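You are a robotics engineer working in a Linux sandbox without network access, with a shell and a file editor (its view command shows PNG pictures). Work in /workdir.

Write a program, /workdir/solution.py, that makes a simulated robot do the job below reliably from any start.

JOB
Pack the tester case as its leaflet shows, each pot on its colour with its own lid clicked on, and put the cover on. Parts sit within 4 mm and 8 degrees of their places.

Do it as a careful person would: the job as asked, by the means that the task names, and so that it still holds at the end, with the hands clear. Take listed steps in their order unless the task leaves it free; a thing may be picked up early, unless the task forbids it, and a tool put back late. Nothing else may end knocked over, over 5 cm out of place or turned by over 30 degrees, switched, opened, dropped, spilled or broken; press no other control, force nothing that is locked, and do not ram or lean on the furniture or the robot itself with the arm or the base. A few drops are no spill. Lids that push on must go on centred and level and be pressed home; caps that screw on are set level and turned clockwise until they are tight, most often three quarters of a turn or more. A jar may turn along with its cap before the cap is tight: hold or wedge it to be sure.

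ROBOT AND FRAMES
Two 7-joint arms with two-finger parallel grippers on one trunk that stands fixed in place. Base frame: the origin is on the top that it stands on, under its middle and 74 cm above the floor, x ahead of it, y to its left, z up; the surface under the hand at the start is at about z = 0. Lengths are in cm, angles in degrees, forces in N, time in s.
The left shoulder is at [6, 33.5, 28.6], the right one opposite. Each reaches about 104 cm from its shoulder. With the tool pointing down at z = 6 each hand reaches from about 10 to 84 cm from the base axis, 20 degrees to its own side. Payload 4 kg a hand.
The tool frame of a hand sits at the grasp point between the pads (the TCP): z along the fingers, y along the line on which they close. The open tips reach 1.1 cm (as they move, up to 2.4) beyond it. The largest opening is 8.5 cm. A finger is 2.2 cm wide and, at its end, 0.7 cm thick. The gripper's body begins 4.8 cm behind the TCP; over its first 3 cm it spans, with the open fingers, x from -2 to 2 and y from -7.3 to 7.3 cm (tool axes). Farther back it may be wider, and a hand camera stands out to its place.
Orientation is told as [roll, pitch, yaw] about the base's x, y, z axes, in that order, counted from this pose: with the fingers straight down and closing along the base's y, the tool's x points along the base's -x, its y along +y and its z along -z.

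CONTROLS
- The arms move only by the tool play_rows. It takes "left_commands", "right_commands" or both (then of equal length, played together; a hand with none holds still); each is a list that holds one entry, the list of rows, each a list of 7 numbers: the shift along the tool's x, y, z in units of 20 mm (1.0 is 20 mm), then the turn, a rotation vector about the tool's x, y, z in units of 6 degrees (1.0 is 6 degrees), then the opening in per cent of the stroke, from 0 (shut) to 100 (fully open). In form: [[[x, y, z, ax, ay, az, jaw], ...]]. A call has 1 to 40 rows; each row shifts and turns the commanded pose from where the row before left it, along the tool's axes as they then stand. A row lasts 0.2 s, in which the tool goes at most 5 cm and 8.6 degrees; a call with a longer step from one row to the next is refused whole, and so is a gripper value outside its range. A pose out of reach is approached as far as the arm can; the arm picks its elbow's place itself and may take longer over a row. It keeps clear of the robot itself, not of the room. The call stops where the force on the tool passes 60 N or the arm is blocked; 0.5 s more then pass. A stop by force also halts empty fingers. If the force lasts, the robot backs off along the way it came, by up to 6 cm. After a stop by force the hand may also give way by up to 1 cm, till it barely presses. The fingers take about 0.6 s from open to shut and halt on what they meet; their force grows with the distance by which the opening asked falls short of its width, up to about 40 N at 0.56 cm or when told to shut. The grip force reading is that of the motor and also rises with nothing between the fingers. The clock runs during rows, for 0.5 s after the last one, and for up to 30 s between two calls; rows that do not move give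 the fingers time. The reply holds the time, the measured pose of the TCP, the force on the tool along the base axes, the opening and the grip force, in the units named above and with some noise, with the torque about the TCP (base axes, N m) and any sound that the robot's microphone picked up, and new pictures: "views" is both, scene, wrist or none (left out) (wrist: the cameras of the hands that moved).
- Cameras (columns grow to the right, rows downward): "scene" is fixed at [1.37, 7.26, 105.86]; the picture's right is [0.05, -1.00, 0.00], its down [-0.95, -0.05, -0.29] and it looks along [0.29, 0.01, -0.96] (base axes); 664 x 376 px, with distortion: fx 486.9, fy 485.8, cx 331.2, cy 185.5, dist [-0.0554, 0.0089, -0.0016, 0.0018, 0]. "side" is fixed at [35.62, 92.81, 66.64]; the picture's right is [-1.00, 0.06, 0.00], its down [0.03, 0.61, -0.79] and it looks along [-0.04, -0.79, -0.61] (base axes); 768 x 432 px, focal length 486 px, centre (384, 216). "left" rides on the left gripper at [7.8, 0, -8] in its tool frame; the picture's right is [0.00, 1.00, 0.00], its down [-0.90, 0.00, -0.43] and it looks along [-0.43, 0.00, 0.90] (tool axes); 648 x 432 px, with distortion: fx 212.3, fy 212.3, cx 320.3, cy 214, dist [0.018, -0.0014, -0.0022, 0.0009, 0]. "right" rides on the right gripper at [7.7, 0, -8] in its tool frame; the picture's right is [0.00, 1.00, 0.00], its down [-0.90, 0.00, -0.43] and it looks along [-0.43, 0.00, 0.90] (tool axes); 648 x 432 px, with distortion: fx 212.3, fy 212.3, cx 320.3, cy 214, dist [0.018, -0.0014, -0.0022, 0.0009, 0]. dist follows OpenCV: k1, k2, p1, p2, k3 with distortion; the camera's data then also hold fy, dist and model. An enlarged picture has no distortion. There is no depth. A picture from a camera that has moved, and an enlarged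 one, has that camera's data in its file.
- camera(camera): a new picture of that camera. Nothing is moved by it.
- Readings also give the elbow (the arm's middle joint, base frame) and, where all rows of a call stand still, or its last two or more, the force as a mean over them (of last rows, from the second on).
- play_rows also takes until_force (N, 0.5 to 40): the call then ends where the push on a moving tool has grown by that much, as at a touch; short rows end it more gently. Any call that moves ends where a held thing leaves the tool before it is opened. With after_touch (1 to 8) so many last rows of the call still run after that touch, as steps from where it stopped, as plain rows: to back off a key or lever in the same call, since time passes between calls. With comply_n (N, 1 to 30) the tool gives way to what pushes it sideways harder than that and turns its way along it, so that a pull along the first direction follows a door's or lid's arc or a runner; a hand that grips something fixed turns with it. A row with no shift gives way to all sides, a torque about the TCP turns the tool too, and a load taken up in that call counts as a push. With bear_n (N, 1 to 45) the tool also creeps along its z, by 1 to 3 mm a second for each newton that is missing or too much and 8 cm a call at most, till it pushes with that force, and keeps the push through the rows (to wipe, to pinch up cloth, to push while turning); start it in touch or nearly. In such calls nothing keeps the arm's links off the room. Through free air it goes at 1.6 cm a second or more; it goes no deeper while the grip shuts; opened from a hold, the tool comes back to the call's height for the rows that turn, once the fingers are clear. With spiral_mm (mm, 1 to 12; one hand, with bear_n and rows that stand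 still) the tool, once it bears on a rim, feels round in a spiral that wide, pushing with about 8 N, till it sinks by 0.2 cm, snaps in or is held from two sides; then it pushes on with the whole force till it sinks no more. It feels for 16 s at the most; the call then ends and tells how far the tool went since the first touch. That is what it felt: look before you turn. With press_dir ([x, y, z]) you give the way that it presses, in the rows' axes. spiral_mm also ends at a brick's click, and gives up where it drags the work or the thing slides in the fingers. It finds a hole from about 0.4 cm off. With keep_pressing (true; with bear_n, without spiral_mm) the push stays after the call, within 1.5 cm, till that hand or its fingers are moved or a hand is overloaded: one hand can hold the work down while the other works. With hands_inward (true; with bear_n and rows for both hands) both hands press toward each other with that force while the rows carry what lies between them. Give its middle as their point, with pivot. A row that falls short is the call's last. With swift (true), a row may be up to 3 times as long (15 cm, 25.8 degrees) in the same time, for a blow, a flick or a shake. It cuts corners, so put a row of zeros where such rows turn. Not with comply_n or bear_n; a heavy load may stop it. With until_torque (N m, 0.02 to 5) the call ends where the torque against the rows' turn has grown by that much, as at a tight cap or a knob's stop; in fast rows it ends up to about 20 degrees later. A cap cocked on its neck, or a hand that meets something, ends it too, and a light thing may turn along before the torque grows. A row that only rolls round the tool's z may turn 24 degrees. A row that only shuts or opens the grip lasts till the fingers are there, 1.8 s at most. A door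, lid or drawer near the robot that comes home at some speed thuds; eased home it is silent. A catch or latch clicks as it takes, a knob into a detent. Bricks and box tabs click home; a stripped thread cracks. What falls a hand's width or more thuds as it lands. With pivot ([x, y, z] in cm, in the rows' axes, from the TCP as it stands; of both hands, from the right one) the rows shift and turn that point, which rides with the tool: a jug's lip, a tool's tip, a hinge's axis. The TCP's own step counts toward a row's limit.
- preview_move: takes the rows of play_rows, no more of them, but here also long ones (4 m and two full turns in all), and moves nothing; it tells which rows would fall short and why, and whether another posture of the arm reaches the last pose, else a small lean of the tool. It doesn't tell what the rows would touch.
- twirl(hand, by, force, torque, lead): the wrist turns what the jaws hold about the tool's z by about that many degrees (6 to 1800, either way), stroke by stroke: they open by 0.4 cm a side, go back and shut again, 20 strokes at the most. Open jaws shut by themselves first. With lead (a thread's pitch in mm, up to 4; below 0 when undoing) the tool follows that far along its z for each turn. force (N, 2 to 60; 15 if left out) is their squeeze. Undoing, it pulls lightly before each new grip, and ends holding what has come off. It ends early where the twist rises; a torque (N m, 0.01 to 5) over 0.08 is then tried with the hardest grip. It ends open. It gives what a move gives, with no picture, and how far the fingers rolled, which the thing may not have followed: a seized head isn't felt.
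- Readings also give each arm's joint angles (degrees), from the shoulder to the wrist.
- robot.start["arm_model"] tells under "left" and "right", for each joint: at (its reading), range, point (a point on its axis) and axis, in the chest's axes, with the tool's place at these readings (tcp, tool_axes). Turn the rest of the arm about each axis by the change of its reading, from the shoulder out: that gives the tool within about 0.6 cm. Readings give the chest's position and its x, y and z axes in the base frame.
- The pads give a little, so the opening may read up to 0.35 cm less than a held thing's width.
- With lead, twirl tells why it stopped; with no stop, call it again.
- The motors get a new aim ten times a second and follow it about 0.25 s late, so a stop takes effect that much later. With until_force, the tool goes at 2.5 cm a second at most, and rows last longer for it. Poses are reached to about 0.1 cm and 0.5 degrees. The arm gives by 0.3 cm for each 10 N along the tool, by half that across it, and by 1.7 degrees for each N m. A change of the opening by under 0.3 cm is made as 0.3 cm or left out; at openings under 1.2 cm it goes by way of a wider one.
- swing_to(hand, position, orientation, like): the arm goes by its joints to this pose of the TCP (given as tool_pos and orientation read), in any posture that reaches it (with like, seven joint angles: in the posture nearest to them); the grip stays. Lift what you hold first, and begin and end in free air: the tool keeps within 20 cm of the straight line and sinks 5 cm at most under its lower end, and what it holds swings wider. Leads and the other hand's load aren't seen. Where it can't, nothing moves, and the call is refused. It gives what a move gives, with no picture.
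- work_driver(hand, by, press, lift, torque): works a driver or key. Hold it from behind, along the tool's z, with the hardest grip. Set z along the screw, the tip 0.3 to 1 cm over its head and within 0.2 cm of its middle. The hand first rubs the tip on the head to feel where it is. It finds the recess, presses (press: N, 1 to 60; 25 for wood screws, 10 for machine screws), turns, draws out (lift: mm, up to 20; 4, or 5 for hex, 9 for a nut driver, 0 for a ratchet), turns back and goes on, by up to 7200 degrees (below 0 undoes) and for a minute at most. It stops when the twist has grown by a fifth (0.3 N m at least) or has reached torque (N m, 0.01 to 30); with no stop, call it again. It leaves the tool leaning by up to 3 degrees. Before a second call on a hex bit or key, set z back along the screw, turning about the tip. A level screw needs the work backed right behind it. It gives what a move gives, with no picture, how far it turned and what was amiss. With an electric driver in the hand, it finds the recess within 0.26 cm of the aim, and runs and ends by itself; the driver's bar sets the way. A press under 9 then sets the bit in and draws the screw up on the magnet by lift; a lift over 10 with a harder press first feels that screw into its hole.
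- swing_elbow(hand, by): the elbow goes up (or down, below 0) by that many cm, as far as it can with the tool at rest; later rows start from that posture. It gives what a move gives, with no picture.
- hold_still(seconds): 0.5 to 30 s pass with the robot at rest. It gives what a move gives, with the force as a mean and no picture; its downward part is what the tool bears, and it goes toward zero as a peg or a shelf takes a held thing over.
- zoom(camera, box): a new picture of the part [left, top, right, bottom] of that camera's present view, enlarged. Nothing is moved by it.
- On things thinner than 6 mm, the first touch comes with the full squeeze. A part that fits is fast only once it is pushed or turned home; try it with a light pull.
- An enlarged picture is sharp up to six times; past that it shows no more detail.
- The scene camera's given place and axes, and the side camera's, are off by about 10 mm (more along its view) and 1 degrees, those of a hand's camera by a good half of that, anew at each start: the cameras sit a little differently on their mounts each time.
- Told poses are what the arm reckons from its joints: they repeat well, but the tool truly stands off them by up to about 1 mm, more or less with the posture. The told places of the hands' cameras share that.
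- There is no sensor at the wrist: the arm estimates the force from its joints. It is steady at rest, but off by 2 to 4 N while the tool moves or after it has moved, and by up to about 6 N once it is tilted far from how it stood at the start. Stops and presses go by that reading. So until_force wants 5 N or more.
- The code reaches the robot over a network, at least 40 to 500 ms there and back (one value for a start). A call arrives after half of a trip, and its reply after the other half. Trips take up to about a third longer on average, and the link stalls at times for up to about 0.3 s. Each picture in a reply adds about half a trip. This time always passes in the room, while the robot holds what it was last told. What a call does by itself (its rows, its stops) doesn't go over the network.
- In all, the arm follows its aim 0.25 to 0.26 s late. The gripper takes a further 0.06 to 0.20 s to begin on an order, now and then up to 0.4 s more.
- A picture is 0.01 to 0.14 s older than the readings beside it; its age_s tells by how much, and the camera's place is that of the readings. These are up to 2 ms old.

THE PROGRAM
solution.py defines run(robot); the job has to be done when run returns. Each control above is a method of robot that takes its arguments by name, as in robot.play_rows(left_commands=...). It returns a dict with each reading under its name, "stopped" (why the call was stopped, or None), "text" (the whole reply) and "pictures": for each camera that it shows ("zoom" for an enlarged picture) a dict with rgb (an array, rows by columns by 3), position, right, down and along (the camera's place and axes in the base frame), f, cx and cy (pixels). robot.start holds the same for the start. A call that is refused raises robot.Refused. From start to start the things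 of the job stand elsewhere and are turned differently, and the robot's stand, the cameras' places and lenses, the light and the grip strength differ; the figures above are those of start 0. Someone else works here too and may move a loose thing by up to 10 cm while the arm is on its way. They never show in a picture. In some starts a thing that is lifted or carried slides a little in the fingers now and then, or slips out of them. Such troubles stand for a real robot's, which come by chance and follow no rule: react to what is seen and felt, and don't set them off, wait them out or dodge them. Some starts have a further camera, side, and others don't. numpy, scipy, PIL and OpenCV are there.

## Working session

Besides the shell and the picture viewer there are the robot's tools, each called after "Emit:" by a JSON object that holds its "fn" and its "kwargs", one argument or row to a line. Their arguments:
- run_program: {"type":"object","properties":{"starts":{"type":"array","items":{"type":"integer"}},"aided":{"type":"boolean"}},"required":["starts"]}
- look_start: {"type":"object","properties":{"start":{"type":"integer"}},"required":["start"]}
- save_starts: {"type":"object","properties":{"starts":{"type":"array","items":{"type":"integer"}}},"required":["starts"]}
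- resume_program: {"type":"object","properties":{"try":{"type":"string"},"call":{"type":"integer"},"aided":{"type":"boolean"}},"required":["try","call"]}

Start 0 reads:
time_s: 0.0
left_tool_pos: [43.65, 14.42, 32.04]
left_orientation: [0.0, 0.0, 0.0]
left_wrist_force: [0.0, 0.0, 0.0]
left_wrist_torque: [0.0, 0.0, 0.0]
left_finger_gap: 8.51
left_grip_force: 0.1
left_joint angles: [4.0, 18.0, -30.5, 85.1, 9.2, 79.3, 145.0]
left_elbow: [18.73, 32.71, 68.71]
right_tool_pos: [41.25, -20.31, 31.15]
right_orientation: [0.0, 0.0, 0.0]
right_wrist_force: [0.0, 0.0, 0.0]
right_wrist_torque: [0.0, 0.0, 0.0]
right_finger_gap: 8.51
right_grip_force: 0.1
right_joint angles: [-17.4, 14.5, -46.9, 93.9, 10.8, 76.2, 148.9]
right_elbow: [15.4, -36.69, 69.4]
chest position: [0.02, 0.02, 28.58]
chest axes: [[1.0, 0.0, 0.0], [0.0, 1.0, 0.0], [0.0, 0.0, 1.0]]
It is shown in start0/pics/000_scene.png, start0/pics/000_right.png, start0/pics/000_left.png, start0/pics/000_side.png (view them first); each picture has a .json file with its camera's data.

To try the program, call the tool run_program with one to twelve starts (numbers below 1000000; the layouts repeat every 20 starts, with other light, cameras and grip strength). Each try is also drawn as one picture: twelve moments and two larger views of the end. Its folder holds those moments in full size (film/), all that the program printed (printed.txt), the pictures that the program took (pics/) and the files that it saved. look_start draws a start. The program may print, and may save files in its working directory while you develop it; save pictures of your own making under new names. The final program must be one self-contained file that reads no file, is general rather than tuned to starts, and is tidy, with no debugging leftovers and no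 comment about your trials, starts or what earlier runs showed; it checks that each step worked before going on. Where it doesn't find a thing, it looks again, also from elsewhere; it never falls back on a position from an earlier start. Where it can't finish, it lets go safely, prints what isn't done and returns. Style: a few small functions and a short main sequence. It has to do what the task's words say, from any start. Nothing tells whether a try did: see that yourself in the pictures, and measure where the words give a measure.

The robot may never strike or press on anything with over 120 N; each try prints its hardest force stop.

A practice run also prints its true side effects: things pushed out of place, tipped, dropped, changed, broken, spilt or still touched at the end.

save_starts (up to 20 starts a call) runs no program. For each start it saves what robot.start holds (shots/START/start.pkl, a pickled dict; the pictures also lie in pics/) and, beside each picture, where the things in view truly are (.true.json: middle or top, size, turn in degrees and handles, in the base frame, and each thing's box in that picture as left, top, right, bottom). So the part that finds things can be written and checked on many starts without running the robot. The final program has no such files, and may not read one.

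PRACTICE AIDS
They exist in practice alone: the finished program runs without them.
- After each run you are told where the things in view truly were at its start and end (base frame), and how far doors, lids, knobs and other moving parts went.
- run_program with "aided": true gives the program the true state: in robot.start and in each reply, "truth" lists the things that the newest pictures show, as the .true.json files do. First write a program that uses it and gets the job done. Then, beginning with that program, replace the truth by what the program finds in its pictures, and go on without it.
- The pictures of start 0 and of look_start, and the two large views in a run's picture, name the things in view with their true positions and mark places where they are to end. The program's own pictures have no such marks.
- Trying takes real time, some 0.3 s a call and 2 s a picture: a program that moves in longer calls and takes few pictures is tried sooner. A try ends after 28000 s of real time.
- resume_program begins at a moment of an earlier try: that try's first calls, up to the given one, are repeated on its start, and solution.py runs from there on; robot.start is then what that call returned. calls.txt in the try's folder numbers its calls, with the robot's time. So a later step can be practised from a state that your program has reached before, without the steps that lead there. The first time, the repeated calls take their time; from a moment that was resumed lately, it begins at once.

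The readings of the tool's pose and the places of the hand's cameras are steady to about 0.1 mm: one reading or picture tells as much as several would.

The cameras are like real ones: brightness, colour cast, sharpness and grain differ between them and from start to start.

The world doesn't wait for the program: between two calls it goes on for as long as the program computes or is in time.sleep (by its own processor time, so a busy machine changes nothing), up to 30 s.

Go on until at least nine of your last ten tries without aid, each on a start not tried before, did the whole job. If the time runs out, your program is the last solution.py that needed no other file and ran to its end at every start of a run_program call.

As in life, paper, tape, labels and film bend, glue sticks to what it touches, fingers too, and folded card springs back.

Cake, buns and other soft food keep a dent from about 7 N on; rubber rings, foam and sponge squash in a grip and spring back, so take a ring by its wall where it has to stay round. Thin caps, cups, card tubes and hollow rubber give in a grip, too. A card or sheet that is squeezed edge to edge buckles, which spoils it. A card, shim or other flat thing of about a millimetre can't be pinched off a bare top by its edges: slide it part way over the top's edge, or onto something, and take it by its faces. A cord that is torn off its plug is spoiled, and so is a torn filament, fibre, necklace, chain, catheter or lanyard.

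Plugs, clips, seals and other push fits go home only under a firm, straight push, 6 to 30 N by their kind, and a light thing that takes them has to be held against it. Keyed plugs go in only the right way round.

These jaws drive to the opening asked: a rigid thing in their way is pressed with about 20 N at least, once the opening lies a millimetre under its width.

```bash
cd /workdir && ls -laR . | head -60 && cat start0/pics/*.json | head -150; nproc; free -g; python3 -c "import cv2, scipy, numpy; print(cv2.__version__, scipy.__version__, numpy.__version__)"
```

```text
.:
total 16
drwxr-xr-x  4 agent agent 4096 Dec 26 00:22 .
drwxr-xr-x 22 root  root  4096 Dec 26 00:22 ..
drwxr-xr-x  2 agent agent 4096 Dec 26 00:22 pics
drwxr-xr-x  3 agent agent 4096 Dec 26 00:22 start0

./pics:
total 8
drwxr-xr-x 2 agent agent 4096 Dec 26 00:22 .
drwxr-xr-x 4 agent agent 4096 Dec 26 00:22 ..

./start0:
total 12
drwxr-xr-x 3 agent agent 4096 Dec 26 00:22 .
drwxr-xr-x 4 agent agent 4096 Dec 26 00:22 ..
drwxr-xr-x 2 agent agent 4096 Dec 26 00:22 pics

./start0/pics:
total 1720
drwxr-xr-x 2 agent agent   4096 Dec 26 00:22 .
drwxr-xr-x 3 agent agent   4096 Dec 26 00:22 ..
-rw-r--r-- 1 agent agent    265 Jan  1  1970 000_left.json
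-rw-r--r-- 1 agent agent 368802 Jan  1  1970 000_left.png
-rw-r--r-- 1 agent agent    271 Jan  1  1970 000_right.json
-rw-r--r-- 1 agent agent 401494 Jan  1  1970 000_right.png
-rw-r--r-- 1 agent agent    270 Jan  1  1970 000_scene.json
-rw-r--r-- 1 agent agent 389587 Jan  1  1970 000_scene.png
-rw-r--r-- 1 agent agent    194 Jan  1  1970 000_side.json
-rw-r--r-- 1 agent agent 562892 Jan  1  1970 000_side.png
{"position": [35.8, 14.47, 39.98], "right": [0.0008, 1.0, 0.0005], "down": [0.9024, -0.001, 0.4307], "along": [0.4307, 0.0, -0.9024], "f": 212.3, "cx": 320.3, "cy": 214.0, "fy": 212.3, "dist": [0.018, -0.0014, -0.0022, 0.0009, 0], "model": "radial", "age_s": 0.097}{"position": [33.53, -20.37, 39.13], "right": [0.0001, 1.0, 0.0016], "down": [0.9022, -0.0009, 0.4314], "along": [0.4314, 0.0014, -0.9022], "f": 212.3, "cx": 320.3, "cy": 214.0, "fy": 212.3, "dist": [0.018, -0.0014, -0.0022, 0.0009, 0], "model": "radial", "age_s": 0.104}{"position": [1.37, 7.26, 105.86], "right": [0.0507, -0.9987, 0.0], "down": [-0.9543, -0.0485, -0.2948], "along": [0.2944, 0.015, -0.9556], "f": 486.9, "cx": 331.2, "cy": 185.5, "fy": 485.8, "dist": [-0.0554, 0.0089, -0.0016, 0.0018, 0], "model": "radial", "age_s": 0.1}{"position": [35.62, 92.81, 66.64], "right": [-0.9984, 0.056, 0.0], "down": [0.0341, 0.6079, -0.7933], "along": [-0.0444, -0.7921, -0.6088], "f": 486.4, "cx": 384.0, "cy": 216.0, "age_s": 0.108}2
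               total        used        free      shared  buff/cache   available
Mem:               3           0           3           0           0           3
Swap:              0           0           0
4.12.0 1.16.1 2.3.5
```

View /workdir/start0/pics/000_scene.png

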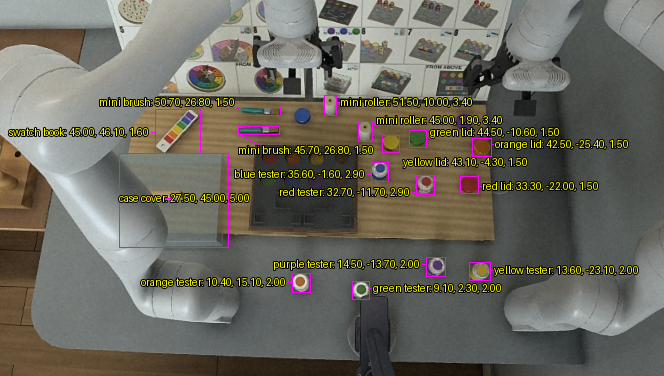

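View /workdir/start0/pics/000_right.png

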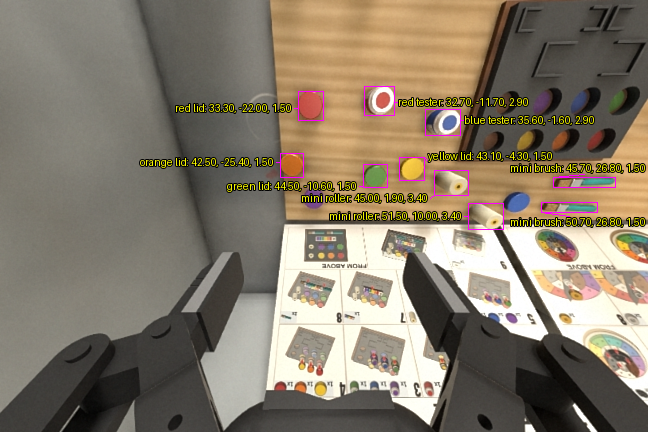

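View /workdir/start0/pics/000_left.png

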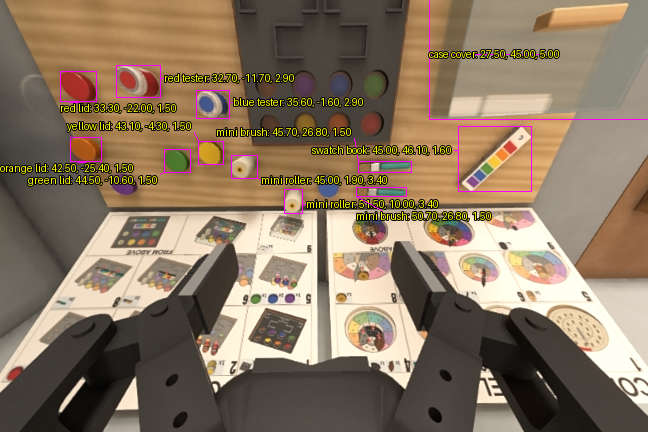

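View /workdir/start0/pics/000_side.png

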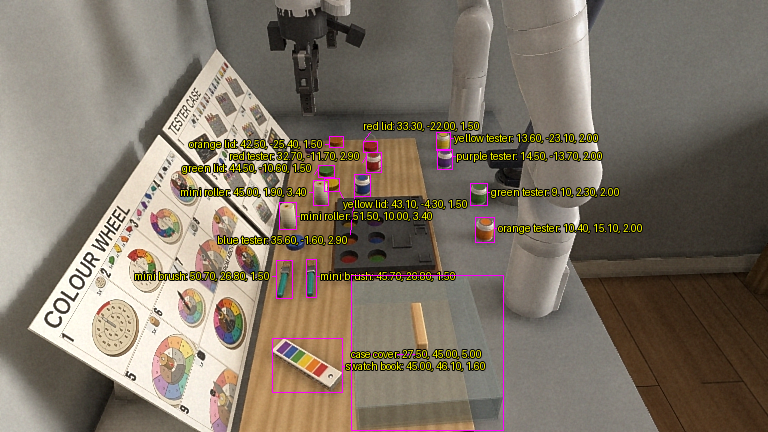

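Emit:
{"fn": "save_starts", "kwargs": {
  "starts": [0,1,2,3,4,5,6,7,8,9,10,11,12,13,14,15,16,17,18,19]
}}

```text
shots/0: start.pkl, pics/000_scene.true.json, pics/000_right.true.json, pics/000_left.true.json, pics/000_side.true.json
shots/1: start.pkl, pics/000_scene.true.json, pics/000_right.true.json, pics/000_left.true.json, pics/000_side.true.json
shots/2: start.pkl, pics/000_scene.true.json, pics/000_right.true.json, pics/000_left.true.json, pics/000_side.true.json
shots/3: start.pkl, pics/000_scene.true.json, pics/000_right.true.json, pics/000_left.true.json, pics/000_side.true.json
shots/4: start.pkl, pics/000_scene.true.json, pics/000_right.true.json, pics/000_left.true.json, pics/000_side.true.json
shots/5: start.pkl, pics/000_scene.true.json, pics/000_right.true.json, pics/000_left.true.json, pics/000_side.true.json
shots/6: start.pkl, pics/000_scene.true.json, pics/000_right.true.json, pics/000_left.true.json, pics/000_side.true.json
shots/7: start.pkl, pics/000_scene.true.json, pics/000_right.true.json, pics/000_left.true.json, pics/000_side.true.json
shots/8: start.pkl, pics/000_scene.true.json, pics/000_right.true.json, pics/000_left.true.json, pics/000_side.true.json
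shots/9: start.pkl, pics/000_scene.true.json, pics/000_right.true.json, pics/000_left.true.json, pics/000_side.true.json
shots/10: start.pkl, pics/000_scene.true.json, pics/000_right.true.json, pics/000_left.true.json, pics/000_side.true.json
shots/11: start.pkl, pics/000_scene.true.json, pics/000_right.true.json, pics/000_left.true.json, pics/000_side.true.json
shots/12: start.pkl, pics/000_scene.true.json, pics/000_right.true.json, pics/000_left.true.json, pics/000_side.true.json
shots/13: start.pkl, pics/000_scene.true.json, pics/000_right.true.json, pics/000_left.true.json, pics/000_side.true.json
shots/14: start.pkl, pics/000_scene.true.json, pics/000_right.true.json, pics/000_left.true.json, pics/000_side.true.json
shots/15: start.pkl, pics/000_scene.true.json, pics/000_right.true.json, pics/000_left.true.json, pics/000_side.true.json
shots/16: start.pkl, pics/000_scene.true.json, pics/000_right.true.json, pics/000_left.true.json, pics/000_side.true.json
shots/17: start.pkl, pics/000_scene.true.json, pics/000_right.true.json, pics/000_left.true.json, pics/000_side.true.json
shots/18: start.pkl, pics/000_scene.true.json, pics/000_right.true.json, pics/000_left.true.json, pics/000_side.true.json
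shots/19: start.pkl, pics/000_scene.true.json, pics/000_right.true.json, pics/000_left.true.json, pics/000_side.true.json
```

```bash
cd /workdir && ls shots/0 shots/0/pics; for f in shots/0/pics/*.true.json; do echo $f; cat $f; echo; done; python3 -c "
import pickle
s=pickle.load(open('shots/0/start.pkl','rb'))
for k,v in s.items():
    if k=='pictures':
        for c,p in v.items(): print(c,{a:(b if a!='rgb' else b.shape) for a,b in p.items()})
    else: print(k,repr(v))
"
```

```text
shots/0:
pics
start.pkl

shots/0/pics:
000_left.json
000_left.png
000_left.true.json
000_right.json
000_right.png
000_right.true.json
000_scene.json
000_scene.png
000_scene.true.json
000_side.json
000_side.png
000_side.true.json
shots/0/pics/000_left.true.json
{"time_s": 0.0, "things": [{"name": "red tester", "centre": [32.7, -11.7, 2.9], "size": [3.6, 3.6, 4.0], "yaw": -72.0, "tilt": 0, "foot_top_z": [0.9, 4.9], "box": [116, 65, 160, 97]}, {"name": "orange tester", "centre": [10.4, 15.1, 2.0], "size": [3.6, 3.6, 4.0], "yaw": -40.0, "tilt": 0, "foot_top_z": [0.0, 4.0]}, {"name": "yellow tester", "centre": [13.6, -23.1, 2.0], "size": [3.6, 3.6, 4.0], "yaw": -15.0, "tilt": 0, "foot_top_z": [0.0, 4.0]}, {"name": "green tester", "centre": [9.1, 2.3, 2.0], "size": [3.6, 3.6, 4.0], "yaw": 30.0, "tilt": 0, "foot_top_z": [0.0, 4.0]}, {"name": "blue tester", "centre": [35.6, -1.6, 2.9], "size": [3.6, 3.6, 4.0], "yaw": 72.0, "tilt": 0, "foot_top_z": [0.9, 4.9], "box": [196, 90, 229, 118]}, {"name": "purple tester", "centre": [14.5, -13.7, 2.0], "size": [3.6, 3.6, 4.0], "yaw": -28.0, "tilt": 0, "foot_top_z": [0.0, 4.0]}, {"name": "mini roller", "centre": [51.5, 10.0, 3.4], "size": [3.0, 3.0, 5.0], "yaw": 137.0, "tilt": 0, "foot_top_z": [0.9, 5.9], "box": [284, 189, 302, 213]}, {"name": "mini brush",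 "centre": [45.7, 26.8, 1.5], "size": [9.5, 1.6, 1.2], "yaw": -88.0, "tilt": 0, "foot_top_z": [0.9, 2.1], "box": [358, 161, 411, 172]}, {"name": "mini roller", "centre": [45.0, 1.9, 3.4], "size": [3.0, 3.0, 5.0], "yaw": -4.0, "tilt": 0, "foot_top_z": [0.9, 5.9], "box": [231, 155, 257, 178]}, {"name": "mini brush", "centre": [50.7, 26.8, 1.5], "size": [9.5, 1.6, 1.2], "yaw": -93.0, "tilt": 0, "foot_top_z": [0.9, 2.1], "box": [356, 187, 406, 196]}, {"name": "swatch book", "centre": [45.0, 46.1, 1.6], "size": [12.0, 3.0, 1.4], "yaw": -36.0, "tilt": 0, "foot_top_z": [0.9, 2.3], "box": [458, 126, 531, 191]}, {"name": "case cover", "centre": [27.5, 45.0, 5.0], "size": [23.5, 19.9, 8.2], "yaw": 92.0, "tilt": 0, "foot_top_z": [0.9, 9.1], "box": [429, -15, 659, 119]}, {"name": "red lid", "centre": [33.3, -22.0, 1.5], "size": [3.8, 3.8, 1.2], "yaw": -25.0, "tilt": 0, "foot_top_z": [0.9, 2.1], "box": [60, 71, 96, 101]}, {"name": "orange lid", "centre": [42.5, -25.4, 1.5], "size": [3.8, 3.8, 1.2], "yaw": -161.0, "tilt": 0, "foot_top_z": [0.9, 2.1], "box": [70, 137, 101, 161]}, {"name": "yellow lid", "centre": [43.1, -4.3, 1.5], "size": [3.8, 3.8, 1.2], "yaw": -92.0, "tilt": 0, "foot_top_z": [0.9, 2.1], "box": [198, 141, 223, 164]}, {"name": "green lid", "centre": [44.5, -10.6, 1.5], "size": [3.8, 3.8, 1.2], "yaw": 51.0, "tilt": 0, "foot_top_z": [0.9, 2.1], "box": [164, 149, 190, 172]}]}
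shots/0/pics/000_right.true.json
{"time_s": 0.0, "things": [{"name": "red tester", "centre": [32.7, -11.7, 2.9], "size": [3.6, 3.6, 4.0], "yaw": -72.0, "tilt": 0, "foot_top_z": [0.9, 4.9], "box": [364, 86, 394, 115]}, {"name": "orange tester", "centre": [10.4, 15.1, 2.0], "size": [3.6, 3.6, 4.0], "yaw": -40.0, "tilt": 0, "foot_top_z": [0.0, 4.0]}, {"name": "yellow tester", "centre": [13.6, -23.1, 2.0], "size": [3.6, 3.6, 4.0], "yaw": -15.0, "tilt": 0, "foot_top_z": [0.0, 4.0]}, {"name": "green tester", "centre": [9.1, 2.3, 2.0], "size": [3.6, 3.6, 4.0], "yaw": 30.0, "tilt": 0, "foot_top_z": [0.0, 4.0]}, {"name": "blue tester", "centre": [35.6, -1.6, 2.9], "size": [3.6, 3.6, 4.0], "yaw": 72.0, "tilt": 0, "foot_top_z": [0.9, 4.9], "box": [425, 109, 460, 135]}, {"name": "purple tester", "centre": [14.5, -13.7, 2.0], "size": [3.6, 3.6, 4.0], "yaw": -28.0, "tilt": 0, "foot_top_z": [0.0, 4.0]}, {"name": "mini roller", "centre": [51.5, 10.0, 3.4], "size": [3.0, 3.0, 5.0], "yaw": 137.0, "tilt": 0, "foot_top_z": [0.9, 5.9], "box": [468, 203, 503, 229]}, {"name": "mini brush", "centre": [45.7, 26.8, 1.5], "size": [9.5, 1.6, 1.2], "yaw": -88.0, "tilt": 0, "foot_top_z": [0.9, 2.1], "box": [553, 177, 615, 187]}, {"name": "mini roller", "centre": [45.0, 1.9, 3.4], "size": [3.0, 3.0, 5.0], "yaw": -4.0, "tilt": 0, "foot_top_z": [0.9, 5.9], "box": [434, 170, 468, 195]}, {"name": "mini brush", "centre": [50.7, 26.8, 1.5], "size": [9.5, 1.6, 1.2], "yaw": -93.0, "tilt": 0, "foot_top_z": [0.9, 2.1], "box": [541, 202, 597, 212]}, {"name": "swatch book", "centre": [45.0, 46.1, 1.6], "size": [12.0, 3.0, 1.4], "yaw": -36.0, "tilt": 0, "foot_top_z": [0.9, 2.3]}, {"name": "case cover", "centre": [27.5, 45.0, 5.0], "size": [23.5, 19.9, 8.2], "yaw": 92.0, "tilt": 0, "foot_top_z": [0.9, 9.1]}, {"name":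 "red lid", "centre": [33.3, -22.0, 1.5], "size": [3.8, 3.8, 1.2], "yaw": -25.0, "tilt": 0, "foot_top_z": [0.9, 2.1], "box": [298, 91, 323, 120]}, {"name": "orange lid", "centre": [42.5, -25.4, 1.5], "size": [3.8, 3.8, 1.2], "yaw": -161.0, "tilt": 0, "foot_top_z": [0.9, 2.1], "box": [280, 153, 303, 177]}, {"name": "yellow lid", "centre": [43.1, -4.3, 1.5], "size": [3.8, 3.8, 1.2], "yaw": -92.0, "tilt": 0, "foot_top_z": [0.9, 2.1], "box": [399, 157, 424, 180]}, {"name": "green lid", "centre": [44.5, -10.6, 1.5], "size": [3.8, 3.8, 1.2], "yaw": 51.0, "tilt": 0, "foot_top_z": [0.9, 2.1], "box": [363, 164, 387, 187]}]}
shots/0/pics/000_scene.true.json
{"time_s": 0.0, "things": [{"name": "red tester", "centre": [32.7, -11.7, 2.9], "size": [3.6, 3.6, 4.0], "yaw": -72.0, "tilt": 0, "foot_top_z": [0.9, 4.9], "box": [416, 175, 434, 194]}, {"name": "orange tester", "centre": [10.4, 15.1, 2.0], "size": [3.6, 3.6, 4.0], "yaw": -40.0, "tilt": 0, "foot_top_z": [0.0, 4.0], "box": [292, 273, 310, 292]}, {"name": "yellow tester", "centre": [13.6, -23.1, 2.0], "size": [3.6, 3.6, 4.0], "yaw": -15.0, "tilt": 0, "foot_top_z": [0.0, 4.0], "box": [469, 262, 490, 280]}, {"name": "green tester", "centre": [9.1, 2.3, 2.0], "size": [3.6, 3.6, 4.0], "yaw": 30.0, "tilt": 0, "foot_top_z": [0.0, 4.0], "box": [352, 281, 369, 299]}, {"name": "blue tester", "centre": [35.6, -1.6, 2.9], "size": [3.6, 3.6, 4.0], "yaw": 72.0, "tilt": 0, "foot_top_z": [0.9, 4.9], "box": [371, 162, 388, 181]}, {"name": "purple tester", "centre": [14.5, -13.7, 2.0], "size": [3.6, 3.6, 4.0], "yaw": -28.0, "tilt": 0, "foot_top_z": [0.0, 4.0], "box": [426, 257, 445, 276]}, {"name": "mini roller", "centre": [51.5, 10.0, 3.4], "size": [3.0, 3.0, 5.0], "yaw": 137.0, "tilt": 0, "foot_top_z": [0.9, 5.9], "box": [324, 95, 336, 115]}, {"name":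 "mini brush", "centre": [45.7, 26.8, 1.5], "size": [9.5, 1.6, 1.2], "yaw": -88.0, "tilt": 0, "foot_top_z": [0.9, 2.1], "box": [238, 126, 279, 134]}, {"name": "mini roller", "centre": [45.0, 1.9, 3.4], "size": [3.0, 3.0, 5.0], "yaw": -4.0, "tilt": 0, "foot_top_z": [0.9, 5.9], "box": [358, 121, 372, 141]}, {"name": "mini brush", "centre": [50.7, 26.8, 1.5], "size": [9.5, 1.6, 1.2], "yaw": -93.0, "tilt": 0, "foot_top_z": [0.9, 2.1], "box": [241, 107, 280, 115]}, {"name": "swatch book", "centre": [45.0, 46.1, 1.6], "size": [12.0, 3.0, 1.4], "yaw": -36.0, "tilt": 0, "foot_top_z": [0.9, 2.3], "box": [155, 109, 200, 153]}, {"name": "case cover", "centre": [27.5, 45.0, 5.0], "size": [23.5, 19.9, 8.2], "yaw": 92.0, "tilt": 0, "foot_top_z": [0.9, 9.1], "box": [119, 153, 228, 247]}, {"name": "red lid", "centre": [33.3, -22.0, 1.5], "size": [3.8, 3.8, 1.2], "yaw": -25.0, "tilt": 0, "foot_top_z": [0.9, 2.1], "box": [460, 176, 478, 193]}, {"name": "orange lid", "centre": [42.5, -25.4, 1.5], "size": [3.8, 3.8, 1.2], "yaw": -161.0, "tilt": 0, "foot_top_z": [0.9, 2.1], "box": [472, 138, 491, 156]}, {"name": "yellow lid", "centre": [43.1, -4.3, 1.5], "size": [3.8, 3.8, 1.2], "yaw": -92.0, "tilt": 0, "foot_top_z": [0.9, 2.1], "box": [382, 135, 399, 152]}, {"name": "green lid", "centre": [44.5, -10.6, 1.5], "size": [3.8, 3.8, 1.2], "yaw": 51.0, "tilt": 0, "foot_top_z": [0.9, 2.1], "box": [409, 130, 426, 147]}]}
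shots/0/pics/000_side.true.json
{"time_s": 0.0, "things": [{"name": "red tester", "centre": [32.7, -11.7, 2.9], "size": [3.6, 3.6, 4.0], "yaw": -72.0, "tilt": 0, "foot_top_z": [0.9, 4.9], "box": [366, 152, 381, 172]}, {"name": "orange tester", "centre": [10.4, 15.1, 2.0], "size": [3.6, 3.6, 4.0], "yaw": -40.0, "tilt": 0, "foot_top_z": [0.0, 4.0], "box": [475, 217, 494, 242]}, {"name": "yellow tester", "centre": [13.6, -23.1, 2.0], "size": [3.6, 3.6, 4.0], "yaw": -15.0, "tilt": 0, "foot_top_z": [0.0, 4.0], "box": [436, 132, 450, 150]}, {"name": "green tester", "centre": [9.1, 2.3, 2.0], "size": [3.6, 3.6, 4.0], "yaw": 30.0, "tilt": 0, "foot_top_z": [0.0, 4.0], "box": [470, 183, 487, 205]}, {"name": "blue tester", "centre": [35.6, -1.6, 2.9], "size": [3.6, 3.6, 4.0], "yaw": 72.0, "tilt": 0, "foot_top_z": [0.9, 4.9], "box": [354, 174, 370, 196]}, {"name": "purple tester", "centre": [14.5, -13.7, 2.0], "size": [3.6, 3.6, 4.0], "yaw": -28.0, "tilt": 0, "foot_top_z": [0.0, 4.0], "box": [437, 149, 452, 169]}, {"name": "mini roller", "centre": [51.5, 10.0, 3.4], "size": [3.0, 3.0, 5.0], "yaw": 137.0, "tilt": 0, "foot_top_z": [0.9, 5.9], "box": [279, 202, 296, 229]}, {"name": "mini brush", "centre": [45.7, 26.8, 1.5], "size": [9.5, 1.6, 1.2], "yaw": -88.0, "tilt": 0, "foot_top_z": [0.9, 2.1], "box": [306, 259, 316, 297]}, {"name": "mini roller", "centre": [45.0, 1.9, 3.4], "size": [3.0, 3.0, 5.0], "yaw": -4.0, "tilt": 0, "foot_top_z": [0.9, 5.9], "box": [313, 180, 328, 205]}, {"name": "mini brush", "centre": [50.7, 26.8, 1.5], "size": [9.5, 1.6, 1.2], "yaw": -93.0, "tilt": 0, "foot_top_z": [0.9, 2.1], "box": [276, 260, 292, 298]}, {"name": "swatch book", "centre": [45.0, 46.1, 1.6], "size": [12.0, 3.0, 1.4], "yaw": -36.0, "tilt": 0, "foot_top_z": [0.9, 2.3], "box": [272, 338, 342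, 392]}, {"name": "case cover", "centre": [27.5, 45.0, 5.0], "size": [23.5, 19.9, 8.2], "yaw": 92.0, "tilt": 0, "foot_top_z": [0.9, 9.1], "box": [351, 275, 503, 430]}, {"name": "red lid", "centre": [33.3, -22.0, 1.5], "size": [3.8, 3.8, 1.2], "yaw": -25.0, "tilt": 0, "foot_top_z": [0.9, 2.1], "box": [363, 141, 377, 152]}, {"name": "orange lid", "centre": [42.5, -25.4, 1.5], "size": [3.8, 3.8, 1.2], "yaw": -161.0, "tilt": 0, "foot_top_z": [0.9, 2.1], "box": [329, 136, 343, 147]}, {"name": "yellow lid", "centre": [43.1, -4.3, 1.5], "size": [3.8, 3.8, 1.2], "yaw": -92.0, "tilt": 0, "foot_top_z": [0.9, 2.1], "box": [324, 178, 339, 191]}, {"name": "green lid", "centre": [44.5, -10.6, 1.5], "size": [3.8, 3.8, 1.2], "yaw": 51.0, "tilt": 0, "foot_top_z": [0.9, 2.1], "box": [318, 165, 334, 177]}]}
stopped None
text 'time_s: 0.0\nleft_tool_pos: [43.65, 14.42, 32.04]\nleft_orientation: [0.0, 0.0, 0.0]\nleft_wrist_force: [0.0, 0.0, 0.0]\nleft_wrist_torque: [0.0, 0.0, 0.0]\nleft_finger_gap: 8.51\nleft_grip_force: 0.1\nleft_joint angles: [4.0, 18.0, -30.5, 85.1, 9.2, 79.3, 145.0]\nleft_elbow: [18.73, 32.71, 68.71]\nright_tool_pos: [41.25, -20.31, 31.15]\nright_orientation: [0.0, 0.0, 0.0]\nright_wrist_force: [0.0, 0.0, 0.0]\nright_wrist_torque: [0.0, 0.0, 0.0]\nright_finger_gap: 8.51\nright_grip_force: 0.1\nright_joint angles: [-17.4, 14.5, -46.9, 93.9, 10.8, 76.2, 148.9]\nright_elbow: [15.4, -36.69, 69.4]\nchest position: [0.02, 0.02, 28.58]\nchest axes: [[1.0, 0.0, 0.0], [0.0, 1.0, 0.0], [0.0, 0.0, 1.0]]'
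time_s 0.0
left_tool_pos [43.65, 14.42, 32.04]
left_orientation [0.0, 0.0, 0.0]
left_wrist_force [0.0, 0.0, 0.0]
left_wrist_torque [0.0, 0.0, 0.0]
left_finger_gap 8.51
left_grip_force 0.1
left_joint angles [4.0, 18.0, -30.5, 85.1, 9.2, 79.3, 145.0]
left_elbow [18.73, 32.71, 68.71]
right_tool_pos [41.25, -20.31, 31.15]
right_orientation [0.0, 0.0, 0.0]
right_wrist_force [0.0, 0.0, 0.0]
right_wrist_torque [0.0, 0.0, 0.0]
right_finger_gap 8.51
right_grip_force 0.1
right_joint angles [-17.4, 14.5, -46.9, 93.9, 10.8, 76.2, 148.9]
right_elbow [15.4, -36.69, 69.4]
chest position [0.02, 0.02, 28.58]
chest axes [[1.0, 0.0, 0.0], [0.0, 1.0, 0.0], [0.0, 0.0, 1.0]]
scene {'position': array([  1.37,   7.26, 105.86]), 'right': array([ 0.0507, -0.9987,  0.    ]), 'down': array([-0.9543, -0.0485, -0.2948]), 'along': array([ 0.2944,  0.015 , -0.9556]), 'f': 486.9, 'cx': 331.2, 'cy': 185.5, 'fy': 485.8, 'dist': array([-0.0554,  0.0089, -0.0016,  0.0018,  0.    ]), 'model': 'radial', 'age_s': 0.1, 'rgb': (376, 664, 3)}
right {'position': array([ 33.53, -20.37,  39.13]), 'right': array([1.0e-04, 1.0e+00, 1.6e-03]), 'down': array([ 9.022e-01, -9.000e-04,  4.314e-01]), 'along': array([ 0.4314,  0.0014, -0.9022]), 'f': 212.3, 'cx': 320.3, 'cy': 214.0, 'fy': 212.3, 'dist': array([ 0.018 , -0.0014, -0.0022,  0.0009,  0.    ]), 'model': 'radial', 'age_s': 0.104, 'rgb': (432, 648, 3)}
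left {'position': array([35.8 , 14.47, 39.98]), 'right': array([8.e-04, 1.e+00, 5.e-04]), 'down': array([ 0.9024, -0.001 ,  0.4307]), 'along': array([ 0.4307,  0.    , -0.9024]), 'f': 212.3, 'cx': 320.3, 'cy': 214.0, 'fy': 212.3, 'dist': array([ 0.018 , -0.0014, -0.0022,  0.0009,  0.    ]), 'model': 'radial', 'age_s': 0.097, 'rgb': (432, 648, 3)}
side {'position': array([35.62, 92.81, 66.64]), 'right': array([-0.9984,  0.056 ,  0.    ]), 'down': array([ 0.0341,  0.6079, -0.7933]), 'along': array([-0.0444, -0.7921, -0.6088]), 'f': 486.4, 'cx': 384.0, 'cy': 216.0, 'age_s': 0.108, 'rgb': (432, 768, 3)}
arm_model {'left': {'at': [4.04, 18.01, -30.51, 85.13, 9.17, 79.35, 145.0], 'range': [[-175.0, 175.0], [-126.0, 126.0], [-175.0, 175.0], [2.0, 145.0], [-175.0, 175.0], [-117.0, 117.0], [-175.0, 175.0]], 'point': [[6.0, 33.0, -12.83], [6.04, 33.54, 0.0], [12.57, 33.71, 20.01], [18.71, 32.73, 40.12], [35.14, 20.45, 36.37], [43.66, 14.46, 34.42], [43.65, 14.44, 17.67]], 'axis': [[0.0, 0.0, -1.0], [0.0704, 0.9975, 0.0], [0.3084, -0.0218, 0.951], [0.5423, 0.8254, -0.1569], [0.805, -0.5639, -0.1846], [0.5737, 0.8191, -0.0003], [0.0001, -0.0004, -1.0]], 'slides': [False, False, False, False, False, False, False], 'tcp': [43.65, 14.44, 3.47], 'tool_axes': [[-1.0, 0.0002, -0.0001], [0.0002, 1.0, -0.0004], [0.0001, -0.0004, -1.0]]}, 'right': {'at': [-17.44, 14.49, -46.9, 93.94, 10.83, 76.23, 148.9], 'range': [[-175.0, 175.0], [-126.0, 126.0], [-175.0, 175.0], [2.0, 145.0], [-175.0, 175.0], [-117.0, 117.0], [-175.0, 175.0]], 'point': [[6.0, -33.0, -12.83], [5.84, -33.51, 0.0], [10.67, -35.7, 20.37], [15.39, -36.73, 40.86], [32.42, -25.71, 36.03], [41.22, -20.37, 33.52], [41.23, -20.34, 16.78]], 'axis': [[0.0, 0.0, 1.0], [0.2998, 0.954, 0.0], [-0.2387, 0.075, -0.9682], [-0.4696, 0.8637,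 0.1827], [-0.8316, -0.5023, 0.2371], [-0.517, 0.856, 0.0002], [-0.0008, -0.0007, 1.0]], 'slides': [False, False, False, False, False, False, False], 'tcp': [41.24, -20.33, 2.57], 'tool_axes': [[-1.0, -0.0005, -0.0008], [-0.0005, 1.0, 0.0007], [0.0008, 0.0007, -1.0]]}}
```

```bash
cd /workdir && mkdir -p tmp && cat > mont.py <<'E'
import sys, cv2, numpy as np
def mont(files, cols, out, scale=1.0, labels=None):
    ims=[cv2.imread(f) if isinstance(f,str) else f for f in files]
    ims=[cv2.resize(i,None,fx=scale,fy=scale,interpolation=cv2.INTER_CUBIC if scale>1 else cv2.INTER_AREA) for i in ims]
    h=max(i.shape[0] for i in ims); w=max(i.shape[1] for i in ims)
    rows=(len(ims)+cols-1)//cols
    M=np.zeros((rows*h,cols*w,3),np.uint8)
    for k,i in enumerate(ims):
        i=i.copy()
        if labels: cv2.putText(i,str(labels[k]),(5,20),0,0.6,(0,255,255),2)
        M[k//cols*h:k//cols*h+i.shape[0],k%cols*w:k%cols*w+i.shape[1]]=i
    cv2.imwrite(out,M)
if __name__=='__main__':
    mont(sys.argv[4:],int(sys.argv[2]),sys.argv[1],float(sys.argv[3]),[f.split('/')[-1] for f in sys.argv[4:]])
E
python3 -c "
from mont import *
for a in range(0,20,6):
    r=list(range(a,min(a+6,20)))
    mont([f'shots/{i}/pics/000_scene.png' for i in r],2,f'tmp/sc{a}.png',1.3,r)
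"; ls shots/*/pics/*side.png | wc -l
```

```text
20
```

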